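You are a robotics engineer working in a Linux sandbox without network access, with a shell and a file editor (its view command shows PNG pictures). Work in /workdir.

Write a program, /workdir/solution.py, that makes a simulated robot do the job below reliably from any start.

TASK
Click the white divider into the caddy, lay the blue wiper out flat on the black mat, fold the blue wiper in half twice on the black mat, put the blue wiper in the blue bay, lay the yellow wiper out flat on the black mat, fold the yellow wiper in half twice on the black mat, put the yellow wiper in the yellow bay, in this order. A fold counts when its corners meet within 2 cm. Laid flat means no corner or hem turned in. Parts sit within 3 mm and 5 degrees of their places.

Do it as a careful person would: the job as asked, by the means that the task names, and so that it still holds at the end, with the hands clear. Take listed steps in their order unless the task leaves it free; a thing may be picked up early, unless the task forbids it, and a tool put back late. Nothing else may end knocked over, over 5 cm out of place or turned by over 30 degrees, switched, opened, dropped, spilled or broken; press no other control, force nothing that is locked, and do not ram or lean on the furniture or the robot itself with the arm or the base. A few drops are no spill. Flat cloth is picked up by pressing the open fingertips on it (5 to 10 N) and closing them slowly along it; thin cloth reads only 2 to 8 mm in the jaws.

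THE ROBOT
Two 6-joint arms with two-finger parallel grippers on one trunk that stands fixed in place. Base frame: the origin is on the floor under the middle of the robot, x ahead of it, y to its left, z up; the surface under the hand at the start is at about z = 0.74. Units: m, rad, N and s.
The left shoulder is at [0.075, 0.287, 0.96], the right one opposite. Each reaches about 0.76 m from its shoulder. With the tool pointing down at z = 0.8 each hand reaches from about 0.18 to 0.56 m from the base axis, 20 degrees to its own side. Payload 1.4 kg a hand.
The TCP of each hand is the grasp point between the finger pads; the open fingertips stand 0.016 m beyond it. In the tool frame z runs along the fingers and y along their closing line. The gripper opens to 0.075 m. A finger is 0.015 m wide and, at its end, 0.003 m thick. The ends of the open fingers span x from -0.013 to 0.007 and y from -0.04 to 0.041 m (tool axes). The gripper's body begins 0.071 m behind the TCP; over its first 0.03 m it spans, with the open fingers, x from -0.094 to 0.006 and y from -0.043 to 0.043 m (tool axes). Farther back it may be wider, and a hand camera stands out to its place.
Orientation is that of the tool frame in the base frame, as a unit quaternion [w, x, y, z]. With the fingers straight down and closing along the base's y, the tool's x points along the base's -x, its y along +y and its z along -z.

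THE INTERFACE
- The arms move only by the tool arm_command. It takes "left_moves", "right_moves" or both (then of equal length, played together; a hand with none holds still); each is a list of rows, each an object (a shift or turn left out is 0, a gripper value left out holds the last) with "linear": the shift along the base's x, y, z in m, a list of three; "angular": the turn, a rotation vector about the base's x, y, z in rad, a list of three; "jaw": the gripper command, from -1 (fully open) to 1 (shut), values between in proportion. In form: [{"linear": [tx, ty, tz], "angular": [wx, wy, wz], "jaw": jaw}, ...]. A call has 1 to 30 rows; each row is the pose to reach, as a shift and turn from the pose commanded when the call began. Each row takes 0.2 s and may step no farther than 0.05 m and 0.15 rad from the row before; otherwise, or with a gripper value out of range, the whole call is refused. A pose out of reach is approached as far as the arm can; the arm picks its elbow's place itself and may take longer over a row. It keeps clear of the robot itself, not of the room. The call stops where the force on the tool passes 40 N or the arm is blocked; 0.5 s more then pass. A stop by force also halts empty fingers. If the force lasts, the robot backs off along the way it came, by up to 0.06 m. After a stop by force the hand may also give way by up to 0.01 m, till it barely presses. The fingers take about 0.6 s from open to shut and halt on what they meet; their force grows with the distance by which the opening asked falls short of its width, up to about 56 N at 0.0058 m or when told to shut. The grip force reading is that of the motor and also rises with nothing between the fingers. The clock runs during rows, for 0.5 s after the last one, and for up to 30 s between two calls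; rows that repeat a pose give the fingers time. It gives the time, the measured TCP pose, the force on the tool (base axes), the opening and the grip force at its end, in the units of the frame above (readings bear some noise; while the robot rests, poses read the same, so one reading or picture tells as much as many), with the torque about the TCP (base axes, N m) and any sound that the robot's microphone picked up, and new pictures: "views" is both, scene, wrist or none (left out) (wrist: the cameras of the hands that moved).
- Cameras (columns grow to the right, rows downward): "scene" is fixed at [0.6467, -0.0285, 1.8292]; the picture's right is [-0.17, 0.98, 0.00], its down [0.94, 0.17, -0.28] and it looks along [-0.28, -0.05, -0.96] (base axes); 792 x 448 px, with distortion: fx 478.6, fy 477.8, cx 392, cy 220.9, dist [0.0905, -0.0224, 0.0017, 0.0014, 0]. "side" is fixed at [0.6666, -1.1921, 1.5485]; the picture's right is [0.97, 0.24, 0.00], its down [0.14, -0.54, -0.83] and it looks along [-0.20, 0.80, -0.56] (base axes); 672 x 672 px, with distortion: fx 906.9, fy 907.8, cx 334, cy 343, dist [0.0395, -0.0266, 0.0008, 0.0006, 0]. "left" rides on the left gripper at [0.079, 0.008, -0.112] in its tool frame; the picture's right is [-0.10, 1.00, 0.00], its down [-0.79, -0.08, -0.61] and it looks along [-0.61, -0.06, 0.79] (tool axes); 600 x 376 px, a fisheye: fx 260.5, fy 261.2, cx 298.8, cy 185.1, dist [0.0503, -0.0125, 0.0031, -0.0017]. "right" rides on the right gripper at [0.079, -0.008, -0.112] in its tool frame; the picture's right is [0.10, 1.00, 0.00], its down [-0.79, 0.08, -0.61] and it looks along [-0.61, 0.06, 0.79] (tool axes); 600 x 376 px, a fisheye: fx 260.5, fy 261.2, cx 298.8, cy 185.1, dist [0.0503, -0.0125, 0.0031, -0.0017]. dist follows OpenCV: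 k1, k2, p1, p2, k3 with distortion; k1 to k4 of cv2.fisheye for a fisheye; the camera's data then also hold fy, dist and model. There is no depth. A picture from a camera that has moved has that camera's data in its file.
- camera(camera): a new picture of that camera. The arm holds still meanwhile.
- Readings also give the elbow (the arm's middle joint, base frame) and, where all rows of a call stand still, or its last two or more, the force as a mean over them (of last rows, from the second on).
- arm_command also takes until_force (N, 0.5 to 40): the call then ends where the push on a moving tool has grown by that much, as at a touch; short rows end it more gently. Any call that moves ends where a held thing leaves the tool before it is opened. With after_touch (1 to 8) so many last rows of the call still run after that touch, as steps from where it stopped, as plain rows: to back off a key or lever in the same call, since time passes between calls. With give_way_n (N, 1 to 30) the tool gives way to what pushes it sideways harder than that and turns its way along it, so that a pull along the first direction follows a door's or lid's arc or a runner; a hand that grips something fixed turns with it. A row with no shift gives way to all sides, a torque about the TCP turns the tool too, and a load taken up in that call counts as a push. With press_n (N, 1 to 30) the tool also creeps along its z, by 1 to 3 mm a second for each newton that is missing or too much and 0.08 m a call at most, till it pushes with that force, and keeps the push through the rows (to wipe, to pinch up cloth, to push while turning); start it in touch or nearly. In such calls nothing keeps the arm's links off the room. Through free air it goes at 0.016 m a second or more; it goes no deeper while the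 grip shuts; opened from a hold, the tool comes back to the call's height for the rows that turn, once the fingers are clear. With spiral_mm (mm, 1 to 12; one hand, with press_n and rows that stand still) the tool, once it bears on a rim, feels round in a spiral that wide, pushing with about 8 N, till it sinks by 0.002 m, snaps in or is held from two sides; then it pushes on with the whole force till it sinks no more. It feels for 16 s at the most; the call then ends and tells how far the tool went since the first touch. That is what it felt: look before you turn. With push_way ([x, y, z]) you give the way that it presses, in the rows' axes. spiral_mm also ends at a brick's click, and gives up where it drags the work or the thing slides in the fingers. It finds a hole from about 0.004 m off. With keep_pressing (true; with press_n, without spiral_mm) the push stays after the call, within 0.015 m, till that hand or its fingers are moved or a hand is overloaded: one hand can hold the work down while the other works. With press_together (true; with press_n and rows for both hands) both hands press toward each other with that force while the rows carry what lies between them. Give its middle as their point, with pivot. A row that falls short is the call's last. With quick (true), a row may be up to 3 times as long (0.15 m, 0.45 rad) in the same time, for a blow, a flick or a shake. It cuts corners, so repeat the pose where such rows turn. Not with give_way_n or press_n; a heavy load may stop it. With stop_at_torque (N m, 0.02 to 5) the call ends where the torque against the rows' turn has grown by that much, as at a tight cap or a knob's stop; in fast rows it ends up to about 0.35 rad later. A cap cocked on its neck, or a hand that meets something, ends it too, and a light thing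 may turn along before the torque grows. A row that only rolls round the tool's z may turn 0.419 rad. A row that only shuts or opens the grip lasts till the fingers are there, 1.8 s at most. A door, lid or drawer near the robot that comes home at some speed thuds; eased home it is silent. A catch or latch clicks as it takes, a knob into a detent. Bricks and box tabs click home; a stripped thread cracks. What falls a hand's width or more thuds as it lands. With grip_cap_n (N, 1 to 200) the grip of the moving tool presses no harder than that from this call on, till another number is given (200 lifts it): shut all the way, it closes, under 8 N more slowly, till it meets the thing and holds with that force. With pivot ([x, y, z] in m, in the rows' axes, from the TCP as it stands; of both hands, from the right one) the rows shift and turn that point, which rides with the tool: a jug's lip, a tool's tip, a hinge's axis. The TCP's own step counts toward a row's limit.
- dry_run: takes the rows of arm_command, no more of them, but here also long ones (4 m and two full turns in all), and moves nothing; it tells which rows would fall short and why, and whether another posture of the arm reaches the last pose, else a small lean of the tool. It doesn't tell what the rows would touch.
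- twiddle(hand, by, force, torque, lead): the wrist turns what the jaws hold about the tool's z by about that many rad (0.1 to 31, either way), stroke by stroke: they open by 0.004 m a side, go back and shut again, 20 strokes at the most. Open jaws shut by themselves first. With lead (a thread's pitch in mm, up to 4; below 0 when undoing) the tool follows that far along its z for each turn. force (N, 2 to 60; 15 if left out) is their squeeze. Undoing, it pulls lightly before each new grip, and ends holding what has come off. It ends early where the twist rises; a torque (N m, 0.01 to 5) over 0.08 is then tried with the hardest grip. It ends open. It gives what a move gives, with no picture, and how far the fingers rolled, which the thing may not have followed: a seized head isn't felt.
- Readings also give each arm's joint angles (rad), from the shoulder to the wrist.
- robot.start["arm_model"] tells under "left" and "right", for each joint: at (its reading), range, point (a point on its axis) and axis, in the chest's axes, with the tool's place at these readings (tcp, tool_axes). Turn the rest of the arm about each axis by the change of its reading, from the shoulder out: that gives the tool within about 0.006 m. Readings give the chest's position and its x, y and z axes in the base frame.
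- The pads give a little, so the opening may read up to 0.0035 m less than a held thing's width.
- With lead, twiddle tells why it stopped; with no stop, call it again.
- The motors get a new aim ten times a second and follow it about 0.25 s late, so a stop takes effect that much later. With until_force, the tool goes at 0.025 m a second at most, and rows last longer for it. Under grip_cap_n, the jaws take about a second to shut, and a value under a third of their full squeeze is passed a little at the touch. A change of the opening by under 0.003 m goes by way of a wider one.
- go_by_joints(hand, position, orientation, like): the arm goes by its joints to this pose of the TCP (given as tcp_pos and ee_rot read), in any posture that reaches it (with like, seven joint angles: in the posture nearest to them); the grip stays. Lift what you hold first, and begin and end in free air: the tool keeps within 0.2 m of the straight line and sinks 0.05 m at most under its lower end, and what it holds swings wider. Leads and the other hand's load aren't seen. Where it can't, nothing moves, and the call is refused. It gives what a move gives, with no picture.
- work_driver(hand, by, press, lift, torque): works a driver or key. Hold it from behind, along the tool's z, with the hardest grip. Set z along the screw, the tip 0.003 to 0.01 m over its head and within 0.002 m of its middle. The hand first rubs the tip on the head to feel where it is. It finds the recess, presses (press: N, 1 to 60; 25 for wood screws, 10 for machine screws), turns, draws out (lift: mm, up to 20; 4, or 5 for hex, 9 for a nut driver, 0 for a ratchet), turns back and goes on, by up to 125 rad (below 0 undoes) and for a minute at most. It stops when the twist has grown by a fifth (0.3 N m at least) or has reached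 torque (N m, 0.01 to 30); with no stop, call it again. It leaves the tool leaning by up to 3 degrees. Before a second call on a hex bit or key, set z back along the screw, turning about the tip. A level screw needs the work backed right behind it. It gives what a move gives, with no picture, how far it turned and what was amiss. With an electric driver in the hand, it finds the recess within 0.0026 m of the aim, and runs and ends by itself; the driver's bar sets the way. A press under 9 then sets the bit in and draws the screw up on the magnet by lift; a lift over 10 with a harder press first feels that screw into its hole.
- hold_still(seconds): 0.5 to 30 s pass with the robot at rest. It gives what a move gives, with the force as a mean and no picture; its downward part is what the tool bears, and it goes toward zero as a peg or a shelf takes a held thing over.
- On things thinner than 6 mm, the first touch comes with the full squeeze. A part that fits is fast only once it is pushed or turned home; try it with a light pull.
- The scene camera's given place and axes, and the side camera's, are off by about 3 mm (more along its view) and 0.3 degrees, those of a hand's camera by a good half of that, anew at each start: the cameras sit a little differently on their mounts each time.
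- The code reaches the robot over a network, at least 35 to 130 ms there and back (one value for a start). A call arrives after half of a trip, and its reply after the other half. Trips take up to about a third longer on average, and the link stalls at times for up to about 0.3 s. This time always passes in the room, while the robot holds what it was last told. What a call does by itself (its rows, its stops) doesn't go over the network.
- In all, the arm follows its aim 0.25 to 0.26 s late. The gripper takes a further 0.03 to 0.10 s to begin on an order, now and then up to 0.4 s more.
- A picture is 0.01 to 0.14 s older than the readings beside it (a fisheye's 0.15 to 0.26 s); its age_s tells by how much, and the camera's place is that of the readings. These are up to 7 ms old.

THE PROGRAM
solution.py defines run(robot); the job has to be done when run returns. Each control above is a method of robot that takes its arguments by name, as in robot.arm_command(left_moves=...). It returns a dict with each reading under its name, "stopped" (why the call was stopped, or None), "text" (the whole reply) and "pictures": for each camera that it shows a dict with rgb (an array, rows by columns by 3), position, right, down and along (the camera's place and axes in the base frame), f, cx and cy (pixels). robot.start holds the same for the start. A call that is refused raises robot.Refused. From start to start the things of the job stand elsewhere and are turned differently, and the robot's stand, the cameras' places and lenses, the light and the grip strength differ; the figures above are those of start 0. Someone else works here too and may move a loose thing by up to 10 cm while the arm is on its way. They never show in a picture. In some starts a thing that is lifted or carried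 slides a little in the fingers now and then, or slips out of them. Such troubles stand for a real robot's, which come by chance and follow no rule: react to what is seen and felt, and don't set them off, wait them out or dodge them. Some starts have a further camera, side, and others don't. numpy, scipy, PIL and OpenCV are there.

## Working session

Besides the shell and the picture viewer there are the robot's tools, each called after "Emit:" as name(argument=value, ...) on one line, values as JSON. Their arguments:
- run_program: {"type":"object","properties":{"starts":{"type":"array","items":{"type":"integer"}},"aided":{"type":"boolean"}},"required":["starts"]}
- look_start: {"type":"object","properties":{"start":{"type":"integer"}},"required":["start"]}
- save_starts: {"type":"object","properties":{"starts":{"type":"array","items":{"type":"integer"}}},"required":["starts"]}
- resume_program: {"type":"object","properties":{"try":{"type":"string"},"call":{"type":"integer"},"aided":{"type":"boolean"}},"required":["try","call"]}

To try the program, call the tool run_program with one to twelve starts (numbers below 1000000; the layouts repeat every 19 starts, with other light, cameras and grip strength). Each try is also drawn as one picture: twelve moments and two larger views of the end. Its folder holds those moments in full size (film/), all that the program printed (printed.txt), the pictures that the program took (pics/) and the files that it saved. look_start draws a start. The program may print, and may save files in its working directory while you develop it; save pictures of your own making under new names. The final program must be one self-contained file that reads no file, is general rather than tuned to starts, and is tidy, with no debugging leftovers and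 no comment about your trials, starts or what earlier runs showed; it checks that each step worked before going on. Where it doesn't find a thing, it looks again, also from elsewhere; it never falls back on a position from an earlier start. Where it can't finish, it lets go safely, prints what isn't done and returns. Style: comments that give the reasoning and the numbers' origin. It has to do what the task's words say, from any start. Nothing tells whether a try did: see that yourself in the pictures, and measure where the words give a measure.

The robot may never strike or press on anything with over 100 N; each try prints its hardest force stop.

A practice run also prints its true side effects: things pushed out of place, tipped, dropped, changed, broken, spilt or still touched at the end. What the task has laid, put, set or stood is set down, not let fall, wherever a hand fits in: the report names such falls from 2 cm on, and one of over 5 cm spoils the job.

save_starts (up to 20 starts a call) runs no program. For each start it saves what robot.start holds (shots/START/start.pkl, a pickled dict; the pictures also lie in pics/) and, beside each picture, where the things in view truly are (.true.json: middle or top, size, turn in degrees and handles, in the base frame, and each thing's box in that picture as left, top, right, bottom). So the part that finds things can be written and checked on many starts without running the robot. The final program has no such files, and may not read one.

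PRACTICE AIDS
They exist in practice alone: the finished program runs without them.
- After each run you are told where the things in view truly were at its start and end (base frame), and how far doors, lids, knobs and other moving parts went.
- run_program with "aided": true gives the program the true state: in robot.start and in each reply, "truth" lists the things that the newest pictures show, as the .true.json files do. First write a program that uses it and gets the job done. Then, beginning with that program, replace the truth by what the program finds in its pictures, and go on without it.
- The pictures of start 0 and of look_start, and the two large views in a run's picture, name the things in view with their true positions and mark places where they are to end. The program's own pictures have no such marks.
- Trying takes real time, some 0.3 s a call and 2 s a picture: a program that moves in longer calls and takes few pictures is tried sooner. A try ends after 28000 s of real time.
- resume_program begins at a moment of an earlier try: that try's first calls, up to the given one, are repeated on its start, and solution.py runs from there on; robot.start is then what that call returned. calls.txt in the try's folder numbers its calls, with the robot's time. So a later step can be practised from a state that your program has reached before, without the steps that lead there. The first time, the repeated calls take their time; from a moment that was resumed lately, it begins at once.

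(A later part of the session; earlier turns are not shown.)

```bash
cd /workdir && cat dev.py && cat build.py && cat an.py && cat res && cat solution.py
```

```text
"""Development layer: loads the parts, logs to log.txt, keeps the truth."""
import glob, time, os, re, builtins, pickle, traceback
for _f in sorted(glob.glob('/workdir/parts/*.py')): exec(compile(open(_f).read(),_f,'exec'))
A=np.array
np.set_printoptions(suppress=True,linewidth=200,precision=4)
_log=None
def print(*a):
    global _log
    if _log is None: _log=open('log.txt','w')
    builtins.print(*a,file=_log,flush=True)
TRUTH={}
class Spy:
    def __init__(s,robot): s.r=robot; s.start=robot.start; s.Refused=robot.Refused; s.n=0; s.t=robot.start.get('t',0); s.keep(robot.start)
    def keep(s,r):
        for x in r.get('truth',[]): TRUTH[x['name']]=x
    def __getattr__(s,name):
        def f(**kw):
            t0=time.time(); r=getattr(s.r,name)(**kw); s.n+=1; s.keep(r)
            if name=='arm_command':
                who='/'.join(x.name for x in traceback.extract_stack()[:-1] if x.name not in('play','g','<module>','_run_code','_run_module_as_main','run','move'))[-26:]
                o=''
                for h in HANDS:
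                    if h+'_moves' in kw: o+=' | %s %s F%s gap %.1f g%.0f'%(h[0],r[h+'_tcp_pos'],r.get(h+'_mean force',r[h+'_force']),r[h+'_finger_gap']*1e3,r[h+'_grasp_force'])
                print('#%d %s t%.0f(+%.1f)'%(s.n,who,r['t'],r['t']-s.t)+o); s.t=r['t']
                for l in r['text'].split('\n'):
                    if not l.startswith(('t:','left_','right_','chest','left joints','right joints','stops so far')): print('      >>',l[:170])
            return r
        return f
_learn=Hand.learn
def learn(s,tip,turn,e,sp):
    g=s.error(tip,turn); _learn(s,tip,turn,e,sp); n=s.error(tip,turn)
    print('   look',s.name[0],np.degrees(n[:3]).round(1),(n[3:]*1e3).round(1),'change',np.degrees(n[:3]-g[:3]).round(1),((n-g)[3:]*1e3).round(1),'sd %.1f'%(np.sqrt(np.diag(sp)[3:].max())*1e3))
Hand.learn=learn
def guard(f):
    def g(robot):
        try: f(Spy(robot))
        except Exception: print(traceback.format_exc()); builtins.print('EXC')
    return g
def seed(): return int(re.search(r'start(\d+)',os.getcwd()).group(1))
def own(name): return A(TRUTH[name+' wiper']['own_corners'])
def show(n):
    t=TRUTH.get(n+' wiper')
    if t: print('   TRUTH',n,t['own_corners'],t['lies_open'],t['top_z'])
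_n=[0]
def save(im,label=''):
    im=np.ascontiguousarray(np.clip(im,0,255).astype(np.uint8)); cv2.putText(im,label,(4,im.shape[0]-6),0,0.45,(255,255,255),1)
    _n[0]+=1; cv2.imwrite('s%03d.png'%_n[0],im[:,:,::-1]); print('SNAP',_n[0],label)
import json
def d_mask(f,name):
    v=(f[...,2]-f[...,0])/(f[...,2]+f[...,0]+20); return v>0.25 if name=='blue' else v<-0.38
def runno(): return int(re.search(r'(\d+)_start',os.getcwd()).group(1))
def must(ok):
    if not ok: raise Trouble('short')
def fix_start(robot):
    if 'arm_model' not in robot.start: robot.start['arm_model']=pickle.load(open('/workdir/shots/%d/start.pkl'%(seed()%19),'rb'))['arm_model']
def spread(C): return max(norm(A(p)-q) for p in C for q in C)*1e3
HOOK={}
def DEBUG(what,s,*a):
    if what in HOOK: HOOK[what](s,*a)
LAST=[None]; _ov=Workplace.overview
def ov(s): LAST[0]=_ov(s); return LAST[0]
Workplace.overview=ov
def rec(s,label,im=None,**kw):
    t=TRUTH.get('%s wiper'%s.colour); _n[0]+=1; d=dict(i=_n[0],l=label,col=s.colour,call=s.arms.robot.n,t=s.arms.reply['t'],gap=[s.arms.gap(h) for h in HANDS],sq=[s.arms.squeeze(h) for h in HANDS],**kw)
    if t: d.update(C=A(t['own_corners'])+s.bench.mat-TRUTH['black mat']['top'],open=t['lies_open'],top=t['top_z'])
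    if im is not None: d['im']='p%03d.jpg'%_n[0]; cv2.imwrite(d['im'],np.clip(im,0,255).astype(np.uint8)[...,::-1],[1,92])
    with open('rec.jsonl','a') as f: f.write(json.dumps(d,default=lambda x:np.round(x,4).tolist())+'\n')
    print('REC',_n[0],label)
def keep(s,c,label):
    pickle.dump((dict(c,rgb=np.clip(c['rgb'],0,255).astype(np.uint8)),dict(TRUTH),s.bench.__dict__),open('k%03d_%s_%s.pkl'%(_n[0],s.colour,label),'wb'))
def top(s,m=None,r=0.25,px=300):
    m=s.bench.mat+[0,0.03+0.15*(s.outline is not None and s.outline.middle[1]>s.bench.mat[1]+0.2),0] if m is None else m
    v=TopView(LAST[0],m-r,m+r,0.746,2*r/px); im=np.clip(v.rgb,0,255).astype(np.uint8)
    if s.colour+' wiper' in TRUTH:
        for p in own(s.colour)+s.bench.mat-TRUTH['black mat']['top']: cv2.circle(im,tuple(np.round(v.cell(p)).astype(int)),1,(255,0,0),-1)
    return im
_see=Handling.see
def see(s):
    o=_see(s)
    if isinstance(s,(LayFlat,ShakeOut)): q=Quad(o); rec(s,'see',top(s),share=o.share,sides=q.sides,blunt=q.bluntness,wav=q.waviness,Q=q.corners); keep(s,LAST[0],'see')
    return o
Handling.see=see
def quadrec(l,r): return lambda s,q:(rec(s,l,top(s,q.middle,r),share=s.outline.share,sides=q.sides,blunt=q.bluntness,wav=q.waviness,Q=q.corners,angle=q.angle),keep(s,LAST[0],l))
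def wrist(l,h='right',crop=np.s_[20:320,130:470]): return lambda s,*a:rec(s,l,s.arms.picture(h)['rgb'][crop]*1.3,tip=s.arms.where(h)[0])
def _scooped(s,G):
    for h in G:
        if s.arms.gap(h)<0.0008 or isinstance(s,Stow): rec(s,'scoop_'+h[0],s.arms.picture(h)['rgb'][20:320,130:470]*1.3)
def sidepic(s,l,h='right'):
    rec(s,l,s.arms.picture(h)['rgb'][0:376,60:540]*1.3,tip=s.arms.where(h)[0])
    try: c=s.arms.picture('side'); t=s.arms.where(h)[0]; x,y=np.clip(project(c,at(t,(t[2]+0.74)/2)+[0.05,0,0]),110,560).astype(int); rec(s,l+'S',c['rgb'][y-110:y+110,x-110:x+110]*1.3)
    except Exception: pass
def swung(s,h,cam,k):
    im=cam['rgb']*1.3; cv2.circle(im,tuple(project(cam,at(k,0.7455)).round().astype(int)),2,(255,0,0),-1); rec(s,'swung',im[:,60:540],tip=cam['hand'][0],k=k); keep(s,cam,'swung')
def _pinching(s,poses):
    if isinstance(s,Fold):
        for h in HANDS: rec(s,'pinching_'+h[0],tip=s.arms.where(h)[0],yaw=tool_angles(s.arms.where(h)[1]))
HOOK.update(flat=quadrec('flat',0.19),fold1=lambda s,h:rec(s,'fold1',hand=h,tip=s.arms.where(h)[0]),swung=swung,down=lambda s,h:rec(s,'down',tip=s.arms.where(h)[0]),fold2=quadrec('fold2',0.12),scooped=_scooped,
    pinching=_pinching,wall=wrist('wall'),stow=lambda s,c,oh:(rec(s,'stow',top(s,s.bay+[0,0.15,0],0.28),oh=oh,bay=s.bay),keep(s,c,'stow')))
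HOOK['in']=lambda s:rec(s,'in')
whole=run
def lab(robot,variants,**kw):
    """the variant goes by start and colour"""
    P.update(most=0.2,tries=1,rounds=14,stows=5); P.update(kw); base=dict(P); w=Workplace(robot); DividerStep(w).run()
    for k,col in enumerate(BAYS):
        i=(seed()+k*(1+seed()//len(variants)%max(len(variants)-1,1)))%len(variants); P.update(base); P.update(variants[i]); print('VARIANT',col,i)
        try: fold_neatly(w,col); Stow(w,col).run(); print('Done:',col)
        except Trouble as t: print('Giving up:',t); return
def bed(robot,cls,col='blue',**kw):
    fix_start(robot); P.update(kw); s=cls(Workplace(robot),col)
    if col=='yellow': s.bench.empty_bays.remove('blue')
    return s
"""Concatenate the parts into a self-contained solution.py."""
import glob,re,sys
s=''.join(open(f).read() for f in sorted(glob.glob('/workdir/parts/*.py')))
s=''.join(l for l in s.splitlines(True) if not re.match(r'\s*(print\("TEST|DEBUG\()',l))
s=re.sub(r'\n{4,}','\n\n\n',s).rstrip()+'\n'
open('/workdir/solution.py','w').write(s); compile(s,'s','exec'); print(len(s.splitlines()),'lines; long:',sum(len(l)>100 for l in s.splitlines()))
import json,glob,sys,numpy as np,re,cv2,os
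from numpy.linalg import norm
A=np.array
def dirs(*runs): return [d for n in runs for d in sorted(glob.glob('/workdir/runs/%03d_*'%int(n)),key=lambda d:int(d.split('start')[-1]))]
def recs(d): return [json.loads(l) for l in open(d+'/rec.jsonl')] if os.path.exists(d+'/rec.jsonl') else []
def spread(C): return max(norm(A(p)-q) for p in C for q in C)*1e3
def frame(a): a=np.radians(a); return A([[np.cos(a),-np.sin(a),0],[np.sin(a),np.cos(a),0],[0,0,1]])*1e3
def I(x): return ' '.join('%3d'%v for v in np.round(np.ravel(x)))
def attempts(d):
    """one dict per fold attempt; corner order LF, UF, UN, LN"""
    out=[]
    for r in recs(d):
        if r['l']=='flat':
            C=A(r['C']); c=C-C.mean(0); nr,fr,fl,nl=np.argsort(np.arctan2(c[:,1],c[:,0])); out.append(dict(O=[nr,fr,fl,nl],o=[nr,fr,fl,nl],col=r['col'],s=d.split('start')[-1],d=d,all=[])); out[-1]['O']=[nl,fl,fr,nr]
        if out and out[-1]['col']==r['col']: out[-1][r['l']]=r; out[-1]['all'].append(r)
    return out
def sheet(items,h=200,W=1950):
    rows=[[]]; w=0
    for it in items:
        if it is None:
            if rows[-1]: rows.append([]); w=0
            continue
        f,l=it; im=cv2.imread(f) if isinstance(f,str) else f; im=cv2.resize(im,(im.shape[1]*h//im.shape[0],h),interpolation=cv2.INTER_AREA); cv2.putText(im,l,(2,12),0,0.42,(0,0,0),3); cv2.putText(im,l,(2,12),0,0.42,(255,255,255),1)
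        if w+im.shape[1]>W: rows.append([]); w=0
        rows[-1].append(im); w+=im.shape[1]
    rows=[np.hstack(r) for r in rows if r]; W=max(r.shape[1] for r in rows); cv2.imwrite('/workdir/tmp/a.png',np.vstack([np.pad(r,((0,0),(0,W-r.shape[1]),(0,0))) for r in rows]))
def table(*runs):
    rows=[]
    print('start shear | fold1 d far,near lat far,near | same turned | G before,ruck,taut xlooks eL eR | end UF UN LN (lat) spread top | stowed')
    for d in dirs(*runs):
        for a in attempts(d):
            C=A(a['flat']['C'])[a['o']]; v=C[2]+C[3]-C[0]-C[1]; v/=norm(v); V=re.search('VARIANT '+a['col']+' (.)',open(d+'/log.txt').read()); o='%s%4s%s@%-3d'%(V[1] if V else '',a['s'],a['col'][0],a.get('strip',a['flat'])['call'])+I(A([C[2]-C[3]+C[1]-C[0]])@v*500)
            for s in [a[l] for l in('fold1','strip') if l in a]:
                B=frame(s['angle']+90*(s['sides'][1]>s['sides'][0])); g=lambda r:A(r['C'])[a['O']]@B; S=g(s); o+='|'+I(A([S[1]-S[0],S[2]-S[3]]).T[:2])
            G=lambda S:(S[0]-S[1]+S[2]-S[3])[0]; L=lambda l:[r for r in a['all'] if r['l']==l]
            if 'ruck' in a and 'taut_r' in a: t=[r for r in L('tips_r') if r['gap'][1]>0.02]; o+='|'+I([G(g(r)) for r in (t[-1],a['ruck'],a['taut_r'])])+' x%d '%len(t)+I([2*((A(a['ruck'][k])@B)[0]-g(a['ruck'])[:,0].mean()) for k in('ltip','tip')])
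            if 'fold2' in a: S=g(a['fold2']); S=S-S[0]; o+='|'+I(S[1:,0])+' ('+I(S[1:,1])+') =%2.0f %2.0f'%(spread(S/1e3),a['fold2']['top']*1e3-743)
            if 'stow' in a: o+='|'+I([spread(r['C']) for r in L('stow')][1:])
            rows.append(o)
    print('\n'.join(sorted(rows)))
def cone(*runs):
    rows=[]
    print('start shear | fold1 top-bottom x,y(along swing): lying, held | end P1 P2 P3 rel P4: x (y) (z) = spread flat top | stowed')
    for d in dirs(*runs):
        for a in attempts(d):
            C=A(a['flat']['C'])[a['o']]; v=C[2]+C[3]-C[0]-C[1]; v/=norm(v); V=re.search('VARIANT '+a['col']+' (.)',open(d+'/log.txt').read()); o='%s%4s%s@%-3d'%(V[1] if V else '',a['s'],a['col'][0],a['flat']['call'])+I(A([C[2]-C[3]+C[1]-C[0]])@v*500)
            if 'fold1' in a:
                h=a['fold1']['hand']; O=a['o'] if h=='right' else a['o'][::-1]; g=lambda r:A(r['C'])[O]*[1e3,1e3 if h=='right' else -1e3,1e3]; S=g(a['fold1']); o+=' %s|'%h[0]+I((S[2]-S[3])[:2])+','+I((S[1]-S[0])[:2])
            if 'fold2' in a: S=g(a['fold2']); S=S-S[3]; o+='|'+I(S[:3,0])+' ('+I(S[:3,1])+') ('+I(S[:3,2])+') =%2.0f %2.0f %2.0f @%d'%(spread(S/1e3),spread(S[:,:2]/1e3),a['fold2']['top']*1e3-743,a['fold2']['call'])
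            if 'stow' in a: o+='|'+I([spread(r['C']) for r in a['all'] if r['l']=='stow'][1:])
            rows.append(o)
    print('\n'.join(sorted(rows)))
def notes(*runs):
    for d in dirs(*runs):
        t=open(d+'/log.txt').read() if os.path.exists(d+'/log.txt') else open(d+'/printed.txt').read(); R=recs(d)
        ev=[re.sub(r' the |; (trying again|starting over)\.| wiper( flat| away)?|Not done.*',' ',l).strip() for l in t.split('\n') if re.match(r'(Laying|Folding|Unfolding|Putting|Divider|Giving|\w*Error)',l)]
        print(d.split('start')[-1],'done',t.count('Done:'),'sees',[sum(r['l']=='see' and r['col']==c for r in R) for c in('blue','yellow')],re.sub(' +',' ','; '.join('%s%s'%(e,' x%d'%ev.count(e) if ev.count(e)>1 else '') for e in dict.fromkeys(ev)))[:260])
def show(run,start,pat='.',h=160,col=''):
    it=[]
    for s in str(start).split(','):
        for d in [d for d in dirs(run) if s=='all' or d.endswith('start'+s.rstrip('by'))]:
            it+=[(d+'/'+r['im'],'%s %s#%d'%(d.split('start')[-1],r['l'],r['call'])) for r in recs(d) if 'im' in r and re.match(pat,r['l']) and (s[-1] not in 'by' or r['col'][0]==s[-1])]+[None]*(s!='all')
    sheet(it,int(h))
def runs(rs,pat='.',h=200):
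    it=[]
    for d in dirs(*rs.split(',')): it+=[(d+'/'+r['im'],'%s %s#%d'%(d.split('/')[-1].replace('start',''),r['l'],r['call'])) for r in recs(d) if 'im' in r and re.match(pat,r['l'])]+[None]
    sheet(it,int(h))
def folds(*runs):
    print('start flat sides shear | fold1 U-L far(al,lat) near | free Ufar-Lfar z | end rel Lfar: Ufar; Lnear; Unear = spread top | sides | stowed')
    for d in dirs(*runs):
        for a in attempts(d):
            C=A(a['flat']['C'])[a['o']]; o='%4s%s@%-3d'%(a['s'],a['col'][0],a['flat']['call'])+I(norm(np.roll(C,-1,0)-C,axis=1)*1e3-285)+' s'+I((norm(C[0]-C[2])-norm(C[1]-C[3]))*707)
            nr,fr,fl,nl=a['o']; z='held_r1' in a; O=[fr,nr,fl,nl] if z else [nl,fl,nr,fr]; o+=' Z' if z else ' M'
            s=a.get('strip') or a.get('fold1')
            if s:
                B=frame(s['angle']+(-90 if z else 90)*(s['sides'][1]>s['sides'][0])); S=A(s['C'])[O]@B; o+='|'+I((S[1]-S[0])[:2])+','+I((S[3]-S[2])[:2])
                g=lambda l:A(a[l]['C'])[O]*1e3
                if 'free_r2' in a: S=g('free_r2'); o+=' |'+I(S[1]-S[0])
                if 'fold2' in a: S=g('fold2'); S=S-[*S[0,:2],743]; o+=' |'+';'.join(I(x) for x in S[1:])+' =%3.0f %2.0f |'%(spread(S/1e3),a['fold2']['top']*1e3-743)+I(A(a['fold2']['sides'])*1e3-140)
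                if 'stow' in a: o+=' |'+I([spread(r['C']) for r in a['all'] if r['l']=='stow'][1:])
            print(o)
def flats(*runs):
    for d in dirs(*runs):
        o=d.split('start')[-1]+': '
        for l in open(d+'/log.txt'):
            if l.startswith('TEST quad'):
                v=[float(x) for x in re.findall(r'-?[\d.]+',l)]; o+='(%d)'%(v[0]*100) if v[0]<0.85 else '(k%d b%d w%d s%d)'%(285-min(v[1:5]),max(v[5:9]),v[9],v[11])
            elif l.startswith('TEST smooth'): o+=''.join(re.findall(r'\d',l.split(']')[0]))
            elif l.startswith(('TEST hang','TEST tow l','TEST tow r','TEST swivel','TEST fetch')): o+=l[5].upper()+''.join(x[0].lower() for x in re.findall('Nip|Scoop',l))
            elif l.startswith('Laying'): o+='!'
            elif re.match(r'REC \d+ flat',l): o+=' // '
        print(o)
def tips(run,n=24):
    """the worst corners of the accepted flat states"""
    it=[]
    for d in dirs(run):
        for a in attempts(d):
            r=a['flat']; Q=A(r['Q']); C=A(r['C']); im=cv2.imread(d+'/'+r['im']); m=Q.mean(0)
            for i,q in enumerate(Q):
                c=C[norm(C-q,axis=1).argmin()]; off=(C-C.mean(0))[norm(C-q,axis=1).argmin()]; inn=(norm((q-m)[:2])-norm(off[:2]))*1e3; y,x=((q+(m-q)*0.06-m)[:2]/0.38*300+150)
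                it.append((inn+c[2]*1e3-744,cv2.resize(cv2.getRectSubPix(im,(44,44),(x,y)),(160,160),interpolation=cv2.INTER_CUBIC),'%s%s.%d in%d z%d b%d'%(a['s'],a['col'][0],i,inn,c[2]*1e3-743,r['blunt'][i]*1e3)))
    it.sort(key=lambda x:-x[0]); sheet([x[1:] for x in it[:int(n)]],160)
def stages(run,start,pat='.'):
    for d in dirs(run):
        for a in attempts(d):
            if a['s']+a['col'][0] in start.split(',') or start=='all':
                for r in a['all']:
                    if re.match(pat,r['l']): print('%s %-9s'%(a['s']+a['col'][0],r['l']),' |'.join(I(c) for c in A(r['C'])[a['o']]*1e3-[0,0,743]),' '.join(k+' '+I(A(r[k])*1e3-[0,0,743]) for k in('corner','tip') if k in r))
def gees(*runs):
    print('per right look: gap z: m far,near e')
    for d in dirs(*runs):
        for a in attempts(d):
            if 'taut_r' not in a: continue
            s=a['strip']; B=frame(s['angle']); S0=A(s['C'])[a['O']]@B; V=re.search('VARIANT '+a['col']+' (.)',open(d+'/log.txt').read()); o=(V[1] if V else '')+' '+a['s']+a['col'][0]
            for r in a['all']:
                if r['l'] in('tips_r','taut_r'): S=A(r['C'])[a['O']]@B; t=A(r['tip'])@B; D=S-S0; o+=' |%d z%d: %d,%d e%d'%(r['gap'][1]*1e3,t[2]-743,(D[0]-D[1])[0],(D[2]-D[3])[0],2*(t[0]-S[:,0].mean()))
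            print(o)
def mirror(*runs):
    print('near minus far half (mean of plies), along,lat: mirror at taut | hung (+apart) | down | end || m far near: hung, down, end')
    for d in dirs(*runs):
        for a in attempts(d):
            if 'taut_r' not in a or 'fold2' not in a: continue
            B=frame(a['strip']['angle']); g=lambda l:A(a[l]['C'])[a['O']]@B; R=A(a['taut_r']['tip'])@B; Lt=A(a['taut_l']['tip'])@B; v=(Lt-R)[:2]; sp=norm(v); v/=sp; u=A([v[1],-v[0]]); V=re.search('VARIANT '+a['col']+' (.)',open(d+'/log.txt').read())
            T=(g('taut_r')-R)[:,:2]; f,n=T[:2].mean(0),T[2:].mean(0); D=lambda S:S[2:].mean(0)-S[:2].mean(0); H=g('hung2'); m=lambda x:I([x[0]-x[1],x[3]-x[2]])
            print((V[1] if V else ''),a['s']+a['col'][0],I([-(n@u)-f@u,(n-f)@v]),'|',I([-D(H)[2],D(H)[1],D(H)[0]]),'|',I(D(g('down'))[:2]),'|',I(D(g('fold2'))[:2]),'||',m(-H[:,2]),',',m(g('down')[:,0]),',',m(g('fold2')[:,0]),'| line %d span %d inset'%(np.degrees(np.arctan2(-v[0],v[1])),sp),I([f@v,n@v]),'len',I([f@u]))
if __name__=='__main__':
    os.system('date +%T'); [globals()[f](*sys.argv[2:]) for f in sys.argv[1].split('+')]
#!/bin/bash
for n in "$@"; do for d in /workdir/runs/$(printf %03d $n)_*; do echo $(basename $d); grep -A3 'Traceback' $d/log.txt | tail -1;  grep '^RES\|^   tip\|Trouble\|Error' $d/log.txt; done; done; date +%T
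import sys; sys.path.insert(0,'/workdir')
from dev import *
@guard
def run(robot):
    s=bed(robot,Fold,most=1); HOOK.update(hung1=lambda s:sidepic(s,'hung'),down=lambda s,h:sidepic(s,'down',h)); s.run()
```

```bash
cd /workdir && cat parts/10_geometry.py parts/20_landmarks.py parts/30_arms.py
```

```text
import itertools
import re

import cv2
import numpy as np
from scipy.ndimage import binary_fill_holes, gaussian_filter1d, maximum_filter1d
from scipy.spatial.transform import Rotation

# ----------------------------------------------------------------------------------------------
# Geometry and cameras. Lengths are in m; headings and tilts are in degrees.
# ----------------------------------------------------------------------------------------------

TABLE_Z = 0.74  # from the robot's description
UP = np.array([0.0, 0.0, 1.0])
norm = np.linalg.norm


class Trouble(Exception):
    """A step could not be done."""


def need(result, otherwise):
    """Pass a result on, or end the step where there is none."""
    if result is None or result is False or result is np.False_:
        raise Trouble(otherwise)
    return result


def listed(item):
    return item if isinstance(item, list) else [item]


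def wrap(angle, period=360):
    return (angle + period / 2) % period - period / 2


def heading(v):
    return np.degrees(np.arctan2(v[1], v[0]))


def toward(angle):
    return np.array([np.cos(np.radians(angle)), np.sin(np.radians(angle)), 0.0])


def spun(v, angle):
    return Rotation.from_euler("z", angle, degrees=True).apply(v)


def unit(v):
    return np.asarray(v, float) / (norm(v) + 1e-12)


def at(point, z):
    return np.array([point[0], point[1], z])


def mix(a, b, share):
    return a + (b - a) * share


def rectangle(middle, length, width, angle):
    """Corners, anticlockwise, of a level rectangle whose length lies along the heading."""
    u, v = toward(angle) * length / 2, toward(angle + 90) * width / 2
    return middle + np.array([-u - v, u - v, u + v, v - u])


def depth_inside(polygon, points):
    """How far each point lies inside a convex anticlockwise polygon (below 0: outside)."""
    a = np.asarray(polygon)[:, :2]
    along = np.roll(a, -1, axis=0) - a
    inward = np.column_stack([-along[:, 1], along[:, 0]]) / norm(along, axis=1)[:, None]
    return (np.asarray(points)[..., :2] @ inward.T - (a * inward).sum(1)).min(-1)


def project(cam, points):
    """Pixels of points in the base frame, by OpenCV's two lens models."""
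    d = np.asarray(points, float) - cam["position"]
    x, y, z = d @ cam["right"], d @ cam["down"], d @ cam["along"]
    k = cam.get("dist", np.zeros(5))
    if cam.get("model") == "fisheye":
        r = np.hypot(x, y) + 1e-12
        t = np.arctan2(r, z)
        t2 = t * t
        s = t * (1 + t2 * (k[0] + t2 * (k[1] + t2 * (k[2] + t2 * k[3])))) / r
        u, v = x * s, y * s
    else:
        a, b = x / z, y / z
        r2 = a * a + b * b
        s = 1 + r2 * (k[0] + r2 * (k[1] + r2 * k[4]))
        u = a * s + 2 * k[2] * a * b + k[3] * (r2 + 2 * a * a)
        v = b * s + k[2] * (r2 + 2 * b * b) + 2 * k[3] * a * b
    return np.stack([cam["f"] * u + cam["cx"], cam.get("fy", cam["f"]) * v + cam["cy"]], -1)


def sample(image, pixels):
    pixels = pixels.astype(np.float32)
    return cv2.remap(image, pixels[..., 0], pixels[..., 1], cv2.INTER_LINEAR)


def displaced(cam, error, pivot):
    """The camera turned by the rotation vector error[:3] about pivot and shifted by error[3:]."""
    turn = Rotation.from_rotvec(error[:3]).as_matrix()
    axes = {name: turn @ cam[name] for name in ("right", "down", "along")}
    return dict(cam, position=pivot + turn @ (cam["position"] - pivot) + error[3:], **axes)


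class TopView:
    """A picture redrawn on a level plane: rows run along the base's x, columns along its y."""

    def __init__(self, cam, low, high, z, pitch):
        self.low, self.z, self.pitch = np.asarray(low[:2], float), z, pitch
        self.points = self.grid(low, high, z, pitch)
        pixels = project(cam, self.points)
        self.rgb = sample(cam["rgb"].astype(np.float32), pixels)
        self.seen = sample(cam["clear"].astype(np.float32), pixels) > 0.99
        self.seen &= (self.points - cam["position"]) @ cam["along"] > 0

    @staticmethod
    def grid(low, high, z, pitch):
        x, y = np.meshgrid(np.arange(low[0], high[0], pitch), np.arange(low[1], high[1], pitch),
                           indexing="ij")
        return np.stack([x, y, np.full_like(x, z)], -1)

    def place(self, cells):
        """Base-frame points of OpenCV (column, row) cells."""
        xy = self.low + np.reshape(cells, (-1, 2))[:, ::-1] * self.pitch
        return np.column_stack([xy, np.full(len(xy), self.z)])

    def cell(self, points):
        return ((np.asarray(points)[..., :2] - self.low) / self.pitch)[..., ::-1]


# ----------------------------------------------------------------------------------------------
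# Straight edges as landmarks. The hand is truly some degrees and millimetres from where it is
# read, so its camera is located by the borders of the mat, the table top and the bay labels.
# ----------------------------------------------------------------------------------------------

GREEN_EDGE, LABEL_EDGE = 0, 1  # what lies on an edge's bright side


def greenish(rgb, in_glare=0.02):
    """Where the table top shows. Ratios of channels stay the same in shade, but pale in glare."""
    log = np.log(rgb + 6)
    green = log[..., 1] - (log[..., 0] + log[..., 2]) / 2  # table about 0.2, grey things 0
    least = np.interp(rgb[..., 1], [130, 200], [0.08, in_glare])
    return (green > least) & (np.abs(log[..., 0] - log[..., 2] + 0.08) < 0.42)


def coloured(rgb):
    """Where something is strongly blue or yellow."""
    return np.abs(np.log((rgb[..., 0] + 6) / (rgb[..., 2] + 6))) > 0.55


def edge_points(polygon, bright_inside, kind, step):
    """Rows of (point, direction to the bright side, kind) round an anticlockwise polygon."""
    rows = []
    for a, b in zip(polygon, np.roll(polygon, -1, axis=0)):
        along = unit(b - a)
        bright = np.cross(UP, along) * (1 if bright_inside else -1)
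        rows += [[*(a + along * s), *bright, kind]
                 for s in np.arange(step, norm(b - a) - step / 2, step)]
    return np.array(rows)


def edge_layers(cam):
    """Brightness, is table green, is strongly coloured, is not hidden."""
    rgb = cv2.GaussianBlur(cam["rgb"].astype(np.float32), (0, 0), 0.7)
    soft = cv2.GaussianBlur(rgb, (0, 0), 1.0)
    return np.dstack([rgb.max(-1), greenish(soft), coloured(soft), cam["clear"]])


def match_edges(cam, layers, edges, reach):
    """Seek each edge point up to reach pixels across its edge: indices, pixels, normals."""
    points, bright = edges[:, :3], edges[:, 3:6]
    pixel = project(cam, points)
    along = project(cam, points + 0.001 * np.cross(bright, UP)) - pixel
    normal = along[:, ::-1] * [-1, 1] / (norm(along, axis=1)[:, None] + 1e-12)
    per_mm = ((project(cam, points + 0.001 * bright) - pixel) * normal).sum(1)
    normal *= np.sign(per_mm)[:, None]
    shown = ((pixel > 3) & (pixel < np.array(layers.shape[1::-1]) - 4)).all(1)
    ahead = (points - cam["position"]) @ cam["along"] > 0.02
    index = np.flatnonzero(shown & ahead & (np.abs(per_mm) > 0.1))
    if not len(index):
        return index, pixel[index], normal[index]
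    steps = np.arange(-reach - 4, reach + 4.01, 0.5)
    line = sample(layers, pixel[index, None] + steps[:, None] * normal[index, None])
    k = 7  # the two sides are read 3.5 pixels from the edge, outside the lens's blur
    steps, here, light, dark = steps[k:-k], line[:, k:-k], line[:, 2 * k:], line[:, :-2 * k]
    slope = line[:, k + 1:1 - k, 0] - line[:, k - 1:-1 - k, 0]
    good = (light[..., 3] > 0.99) & (dark[..., 3] > 0.99) & (dark[..., 1:3] < 0.5).all(-1)
    good &= light[..., 0] + 4 > 1.2 * (dark[..., 0] + 4)
    label = (light[..., 2] > 0.5) | (light[..., 0] > 200)  # coloured, or bleached by glare
    good &= np.where(edges[index, 6, None] == GREEN_EDGE, light[..., 1] > 0.5, label)
    good[:, 1:-1] &= (slope[:, 1:-1] >= slope[:, :-2]) & (slope[:, 1:-1] > slope[:, 2:])
    good[:, [0, -1]] = False
    score = good * slope / (here[..., 0] + 10) * np.exp(-0.5 * (steps / reach) ** 2)
    row = np.flatnonzero(score.max(1) > 0.03)
    peak, index = score.argmax(1)[row], index[row]
    a, b, c = (slope[row, peak + i] for i in (-1, 0, 1))
    offset = steps[peak] + 0.25 * (a - c) / (a - 2 * b + c - 1e-9)
    return index, pixel[index] + offset[:, None] * normal[index], normal[index]


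def fit_edges(cam_of, layers, edges, guess, spread, reaches):
    """Robustly fit the parameters x of cam_of(x), narrowing the search from round to round.

    spread is the covariance of the guess. Gives x, the information that the picture alone
    holds about x, and the indices of the edge points that fit within a pixel.
    """
    x, prior = guess.copy(), np.linalg.inv(spread)
    for reach in reaches:
        index, pixel, normal = match_edges(cam_of(x), layers, edges, reach)
        if len(index) < 6:
            return guess, np.zeros_like(prior), index[:0]

        def miss(v):
            return ((project(cam_of(v), edges[index, :3]) - pixel) * normal).sum(1)

        now, step = miss(x), np.zeros(len(x))
        slope = np.column_stack([(miss(x + 1e-4 * e) - now) / 1e-4 for e in np.eye(len(x))])
        for scale in reach / np.array([2, 3, 5, 7, 7]):
            left = now + slope @ step
            weight = 1 / (1 + (left / scale) ** 2) / (2 * scale) ** 2
            information = slope.T @ (slope * weight[:, None])
            step -= np.linalg.solve(information + prior,
                                    slope.T @ (weight * left) + prior @ (x + step - guess))
        x = x + step
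    return x, information, index[np.abs(miss(x)) < 1]


# ----------------------------------------------------------------------------------------------
# The arms. A pose is (place of the fingertips, orientation of the tool).
# ----------------------------------------------------------------------------------------------

HANDS = ("left", "right")
SIDE = {"left": 1, "right": -1}
TIP = np.array([-0.003, 0.0, 0.016])  # middle of the fingers' ends, from the TCP, in tool axes
OPEN = 0.075
POINT_DOWN = Rotation.from_matrix(np.diag([-1.0, 1.0, -1.0]))
# Link lengths and joint ranges, read off robot.start["arm_model"].
SHOULDER_OUT, SHOULDER_Z, UPPER_ARM, FOREARM, WRIST_LINK = 0.02, 0.96, 0.264, 0.2522, 0.074
WRIST_FROM_TCP = np.array([-0.0442, 0.0, -0.1665])
MOST_TWIST = 104  # the wrist rolls by 118 degrees either way; leaning the tool uses up the rest
# The hand's camera hangs under a tool that leans outward: at this tilt it clears the table by 2 cm.
LOW_TILT = 38
TRAVEL_Z = TABLE_Z + 0.075  # the divider and a crumpled wiper stand up to 66 mm high


def tool(yaw, tilt=0.0, roll=0.0):
    """Fingers down and closing across the heading yaw.

    Their tips lean that way by tilt, and the wrist to the left of it by roll.
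    """
    return Rotation.from_euler("ZXY", [yaw, -roll, -tilt], degrees=True) * POINT_DOWN


def lean(turn, way, angle):
    """The orientation with the wrist swung toward the heading way."""
    return Rotation.from_rotvec(toward(way + 90) * np.radians(angle)) * turn


def tool_angles(turn):
    """The yaw, tilt and roll from which tool() makes this orientation."""
    yaw, roll, tilt = (turn * POINT_DOWN).as_euler("ZXY", degrees=True)
    return yaw, -tilt, -roll


def hands_apart(poses):
    """Whether two grippers keep clear, each taken as 6 cm balls round body, camera and wrist."""
    balls = np.array([(-0.055, 0, -0.09), (0, 0, -0.09), (0.06, 0, -0.115), WRIST_FROM_TCP])
    one, other = (tip + turn.apply(balls - TIP) for tip, turn in poses)
    return norm(one[:, None] - other, axis=-1).min() > 0.12


class Hand:
    """One arm's reach, and what its camera has shown about the error of its readings."""

    # The error (rotation vector, shift) is taken as offsets of the six joints, plus the scene
    # camera's own offset, plus a part that changes over a hand's width, plus the gears' play.
    JOINT_SPREAD = np.radians([1.5, 2.5, 3.5, 4.0, 1.5, 2.5]) ** 2
    FRAME_SPREAD = np.diag([0.006] * 3 + [0.006] * 3) ** 2
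    LOCAL_SPREAD = np.diag([0.005] * 3 + [0.002] * 3) ** 2
    PLAY_SPREAD = np.diag([0.003] * 3 + [0.0015] * 3) ** 2

    def __init__(self, name, start):
        self.name = name
        self.base = at(start["arm_model"][name]["point"][0], SHOULDER_Z)
        self.sightings, self.weights = [], []

    def posture(self, tip, turn):
        """Inverse kinematics: least room to a joint's end (rad), the joints' axes and places."""
        axes = turn.as_matrix()
        wrist = tip + axes @ (WRIST_FROM_TCP - TIP)
        out = unit(at(wrist - self.base, 0))
        across = np.array([-out[1], out[0], 0.0])
        pitch = np.arctan2(axes[:, 2] @ out, axes[2, 2]) % (2 * np.pi)
        shoulder = self.base + SHOULDER_OUT * out
        knuckle = wrist - WRIST_LINK * (np.sin(pitch) * out + np.cos(pitch) * UP)
        span = knuckle - shoulder
        cosine = (span @ span - UPPER_ARM ** 2 - FOREARM ** 2) / (2 * UPPER_ARM * FOREARM)
        bend = np.arccos(min(max(cosine, -1), 1))
        lift = np.arctan2(span @ out, span[2]) - np.arctan2(FOREARM * np.sin(bend),
                                                            UPPER_ARM + FOREARM * np.cos(bend))
        elbow = shoulder + UPPER_ARM * (np.sin(lift) * out + np.cos(lift) * UP)
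        swing = np.sin(pitch) * UP - np.cos(pitch) * out
        # The elbow reads 0.24 rad when straight; it is kept 0.3 rad short of that singularity.
        room = min(bend - 0.3, 2.814 - bend, 2.059 - lift, 1.535 + lift,
                   1.535 - abs(pitch - lift - bend - 0.24),
                   2.059 - np.arccos(min(max(-axes[:, 0] @ swing, -1), 1)))
        return (room, np.array([UP, across, across, across, swing, axes[:, 2]]),
                np.array([self.base, shoulder, elbow, knuckle, wrist, wrist]))

    def bearing(self, point):
        return heading(point - self.base)

    def least_tilt(self, tip, yaw, least=0):
        """The least tilt with which the fingertips reach a place, or None."""
        if self.bearing(tip) * SIDE[self.name] < -57:
            return None  # farther across, the forearm would meet the trunk
        if abs(yaw - self.bearing(tip)) > MOST_TWIST:
            return None
        most = min(80, LOW_TILT + 250 * max(tip[2] - TABLE_Z - 0.01, 0))
        error = self.error(tip, tool(yaw, least))
        read_tip, undo = tip - error[3:], Rotation.from_rotvec(-error[:3])
        for tilt in np.arange(min(least, most), most + 1, 2):
            if self.posture(read_tip, undo * tool(yaw, tilt))[0] > 0.13:
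                return tilt
        return None

    def pose(self, tip, yaw, least=0):
        tilt = self.least_tilt(tip, yaw, least)
        return tip, tool(yaw, max(least, LOW_TILT) if tilt is None else tilt)

    def leaning(self, tip, turn):
        """The pose with its fingertips leant outward just as far as the reach needs."""
        axis = toward(self.bearing(tip) - 90)
        for angle in np.radians(np.arange(0, 62, 2)):
            pose = tip, Rotation.from_rotvec(angle * axis) * turn
            if self.posture(*self.corrected(pose, -1))[0] > 0.13:
                break
        return pose

    def _features(self, tip, turn):
        _, axes, places = self.posture(tip, turn)
        jacobian = np.hstack([axes, np.cross(axes, tip - places)]).T
        return jacobian, np.concatenate([tip / 0.12, turn.as_matrix().ravel() / 1.2])

    def _kinship(self, a, b):
        near = np.exp(-0.5 * np.sum((a[1] - b[1]) ** 2))
        return (a[0] * self.JOINT_SPREAD) @ b[0].T + self.FRAME_SPREAD + near * self.LOCAL_SPREAD

    def error(self, tip, turn):
        """The expected error of the readings at a pose (Gaussian process regression)."""
        if not self.sightings:
            return np.zeros(6)
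        here = self._features(tip, turn)
        error = sum(self._kinship(here, s[0]) @ w for s, w in zip(self.sightings, self.weights))
        # The play stays as last seen so long as the hand has hardly moved.
        still = np.exp(-0.5 * np.sum((here[1] - self.sightings[-1][0][1]) ** 2) / 0.6 ** 2)
        return error + still * self.PLAY_SPREAD @ self.weights[-1]

    def learn(self, tip, turn, error, spread):
        self.sightings = self.sightings[-19:] + [(self._features(tip, turn), error, spread)]
        matrix = np.block([[self._kinship(a[0], b[0]) + (a is b) * (a[2] + self.PLAY_SPREAD)
                            for b in self.sightings] for a in self.sightings])
        errors = np.concatenate([s[1] for s in self.sightings])
        self.weights = np.linalg.solve(matrix, errors).reshape(-1, 6)

    def corrected(self, pose, sign):
        """From a read pose to the true one (sign 1), or back (sign -1)."""
        error = sign * self.error(*pose)
        return pose[0] + error[3:], Rotation.from_rotvec(error[:3]) * pose[1]


class Arms:
    """Moves the hands to true poses and gives pictures with true camera places."""

    def __init__(self, robot):
        self.robot, self.reply = robot, robot.start
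        self.hand = {name: Hand(name, robot.start) for name in HANDS}
        self.commanded = {name: self.read(name) for name in HANDS}
        self.landmarks = self.grey_patch = None
        self.tint = {}

    def read(self, name):
        w, x, y, z = self.reply[name + "_ee_rot"]
        turn = Rotation.from_quat([x, y, z, w])
        return self.reply[name + "_tcp_pos"] + turn.apply(TIP), turn

    def where(self, name):
        return self.hand[name].corrected(self.read(name), 1)

    def gap(self, name):
        return self.reply[name + "_finger_gap"]

    def squeeze(self, name):
        return self.reply[name + "_grasp_force"]

    def heard(self):
        return self.reply["text"].partition("heard:")[2].partition("\n")[0]

    def push(self, name):
        """How hard the hand bears on what is under it."""
        return self.reply.get(name + "_mean force", self.reply[name + "_force"])[2]

    def play(self, rows, views=None, **options):
        """Play each hand's rows of (fingertips, orientation, opening), given as they are read.

        Tells whether all of them were reached.
        """
        if "press_n" in options:
            options["push_way"] = [0, 0, -1]  # along leaning fingers it would skid
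        while all(rows.values()):
            call = dict(options)
            for name in rows:
                tip, turn = self.commanded[name]
                moves = call[name + "_moves"] = []
                for to, to_turn, gap in rows[name][:30]:
                    shift = to - to_turn.apply(TIP) - tip + turn.apply(TIP)
                    moves.append({"linear": shift.tolist(),
                                  "angular": (to_turn * turn.inv()).as_rotvec().tolist()})
                    if gap is not None:
                        moves[-1]["jaw"] = float(np.clip(1 - 2 * gap / OPEN, -1, 1))
                    self.commanded[name] = to, to_turn
                if views and len(rows[name]) <= 30:
                    call["views"] = views
            self.reply = self.robot.arm_command(**call)
            text = self.reply["text"]
            short = bool(self.reply["stopped"]) or "out of reach" in text
            if short or "press_n" in options:
                self.settle(rows)
            # Cloth that only settles in the jaws stops a call too; the caller checks its grip.
            stirred = re.search(r"stopped in row (\d+).*left the tool", text)
            if short and not stirred:
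                return False
            rows = {name: r[int(stirred[1]) if stirred else 30:] for name, r in rows.items()}
            if stirred and all(rows.values()):  # the arm was behind its rows when it stopped
                bridge = self.rows_through({name: r[0][:2] for name, r in rows.items()}, 0.2, None)
                rows = {name: bridge[name][:-1] + rows[name] for name in rows}
        return True

    def rows_through(self, ways, speed, gap):
        rows, last = {name: [] for name in ways}, dict(self.commanded)
        gaps = gap if isinstance(gap, dict) else dict.fromkeys(ways, gap)
        for stage in zip(*map(listed, ways.values())):
            goal = dict(zip(ways, stage))
            shift = {name: goal[name][0] - last[name][0] for name in ways}
            swing = {name: (goal[name][1] * last[name][1].inv()).as_rotvec() for name in ways}
            # A row lasts 0.2 s and may turn 0.15 rad.
            count = max(int(max(norm(shift[name]) / (0.2 * speed), norm(swing[name]) / 0.12))
                        for name in ways) + 1
            for name, share in itertools.product(ways, np.arange(1, count + 1) / count):
                rows[name].append((last[name][0] + share * shift[name],
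                                   Rotation.from_rotvec(share * swing[name]) * last[name][1],
                                   gaps[name]))
            last = goal
        return rows

    def move(self, ways, **options):
        """Move hands together through true poses: ways holds a pose or a list for each hand."""
        return self.glide({name: [self.hand[name].corrected(pose, -1) for pose in listed(way)]
                           for name, way in ways.items()}, **options)

    def glide(self, ways, speed=0.15, gap=None, rest=0, **options):
        """The same for poses as they are read; rest rows at the end let the arm catch up."""
        rows = self.rows_through(ways, speed, gap)
        if options.get("views"):
            rest = max(rest, 3)  # the arm and the picture are each a quarter of a second late
        return self.play({name: r + r[-1:] * rest for name, r in rows.items()}, **options)

    def travel(self, goals, **options):
        """Go to poses in arcs round the shoulders, high enough to pass over everything."""
        ways = {}
        for name, (goal, goal_turn) in goals.items():
            hand, ends = self.hand[name], (self.where(name), (goal, goal_turn))
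            floor = TRAVEL_Z if norm((goal - ends[0][0])[:2]) > 0.03 else 0
            ends = np.array([(hand.bearing(tip), norm((tip - hand.base)[:2]), max(tip[2], floor),
                              *tool_angles(turn)) for tip, turn in ends])
            ends[:, 3] = ends[:, 0] + np.clip(wrap(ends[:, 3] - ends[:, 0]), -MOST_TWIST, MOST_TWIST)
            ways[name] = [hand.leaning(at(hand.base + radius * toward(bearing), z), tool(*turn))
                          for bearing, radius, z, *turn in np.linspace(*ends, 5)]
            ways[name].append((goal, goal_turn))
        done = self.move(ways, speed=0.22, rest=1, **options)
        self.settle(goals)
        return done

    def untangle(self, name, tip, turn):
        """Let the robot find its own way to a pose, where a straight one has failed."""
        try:
            self.reply = self.robot.go_by_joints(hand=name, position=(tip - turn.apply(TIP)).tolist(),
                                                 orientation=np.roll(turn.as_quat(), 1).tolist())
        except self.robot.Refused as refusal:
            print(f"The {name} arm finds no way: {refusal}")
        self.settle([name])

    def stay(self, names, gaps, **options):
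        """Hold the pose for one row for each opening in gaps (None leaves the fingers be)."""
        return self.play({name: [(*self.commanded[name], gap) for gap in gaps] for name in names},
                         **options)

    def rise(self, names, height, **options):
        """Lift straight up, leaning the tool only where the reach needs it."""
        poses = {name: self.where(name) for name in names}
        done = self.move({name: self.hand[name].leaning(tip + height * UP, turn)
                          for name, (tip, turn) in poses.items()}, **options)
        self.settle(names)
        return done

    def settle(self, names):
        """In free air the arm rests where it is told: this sheds what pressing left unknown."""
        self.commanded.update({name: self.read(name) for name in names})

    def picture(self, camera):
        """The picture that came with the last move, or a new one, without its colour cast."""
        cam = self.reply["pictures"].pop(camera, None)
        cam = dict(cam or self.robot.camera(camera=camera)["pictures"][camera])
        cam["clear"] = np.ones(cam["rgb"].shape[:2], bool)
        if camera in HANDS:
            cam["clear"] = clear_of_gripper(cam, *self.read(camera), self.gap(camera))
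        if camera not in self.tint and self.grey_patch is not None:
            seen = sample(cam["rgb"] * cam["clear"][..., None], project(cam, self.grey_patch))
            grey = seen[(seen.min(-1) > 25) & (seen.min(-1) > 0.7 * seen.max(-1))]
            if len(grey) > 400:
                self.tint[camera] = np.float32(grey.mean() / grey.mean(0))
        cam["rgb"] = cam["rgb"] * self.tint.get(camera, np.ones(3, np.float32))
        return cam

    def look(self, name, landmarks=None):
        """A picture of the hand's camera at its true place; the hand learns from it."""
        cam, hand, (tip, turn) = self.picture(name), self.hand[name], self.read(name)
        guess = hand.error(tip, turn)
        edges = (landmarks or self.landmarks)(displaced(cam, guess, tip)["position"])
        # Unseen, the hand may be 6 degrees (30 pixels) off; later, a degree or two.
        angle, shift, reaches = 0.06, 0.012, (30, 20, 10, 5, 3, 3)
        if len(hand.sightings) > 1:
            angle, shift, reaches = 0.015, 0.006, (12, 7, 4, 3)
        error, information, fitted = fit_edges(lambda x: displaced(cam, x, tip), edge_layers(cam),
                                               edges, guess,
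                                               np.diag([angle] * 3 + [shift] * 3) ** 2, reaches)
        if len(fitted) >= 35:
            hand.learn(tip, turn, error, np.linalg.inv(information / 2 + np.eye(6) * 100))
        cam["located"] = len(fitted) >= 100
        if not cam["located"]:
            error = hand.error(tip, turn)
        cam["hand"] = tip + error[3:], Rotation.from_rotvec(error[:3]) * turn
        return displaced(cam, error, tip)


def clear_of_gripper(cam, tip, turn, gap):
    """The pixels of a hand's camera that lie inside its image circle and beside the gripper."""
    g = gap / 2
    # Hulls, in tool axes, that just cover a finger and the gripper's body in the picture.
    finger = np.array([(0.004, g - 0.001, 0.018), (0.004, g + 0.005, 0.018),
                       (0.008, g + 0.013, -0.03), (0.012, g + 0.021, -0.068),
                       (0.004, g + 0.02, -0.082), (-0.055, g - 0.002, -0.068),
                       (0.008, g - 0.001, -0.068)])
    body = [(0.008, s * y, z) for s in (1, -1)
            for y, z in ((0.044, -0.071), (0, -0.071), (0.04, -0.095), (0.03, -0.125))]
    clear = np.zeros(cam["rgb"].shape[:2], np.uint8)
    cv2.circle(clear, (round(cam["cx"]), round(cam["cy"])), clear.shape[1] // 2 - 2, 1, -1)
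    for solid in (finger, finger * [1, -1, 1], body):
        pixels = project(cam, tip + turn.apply(solid - TIP))
        cv2.fillConvexPoly(clear, cv2.convexHull(pixels.astype(np.int32)), 0)
    return clear > 0
```

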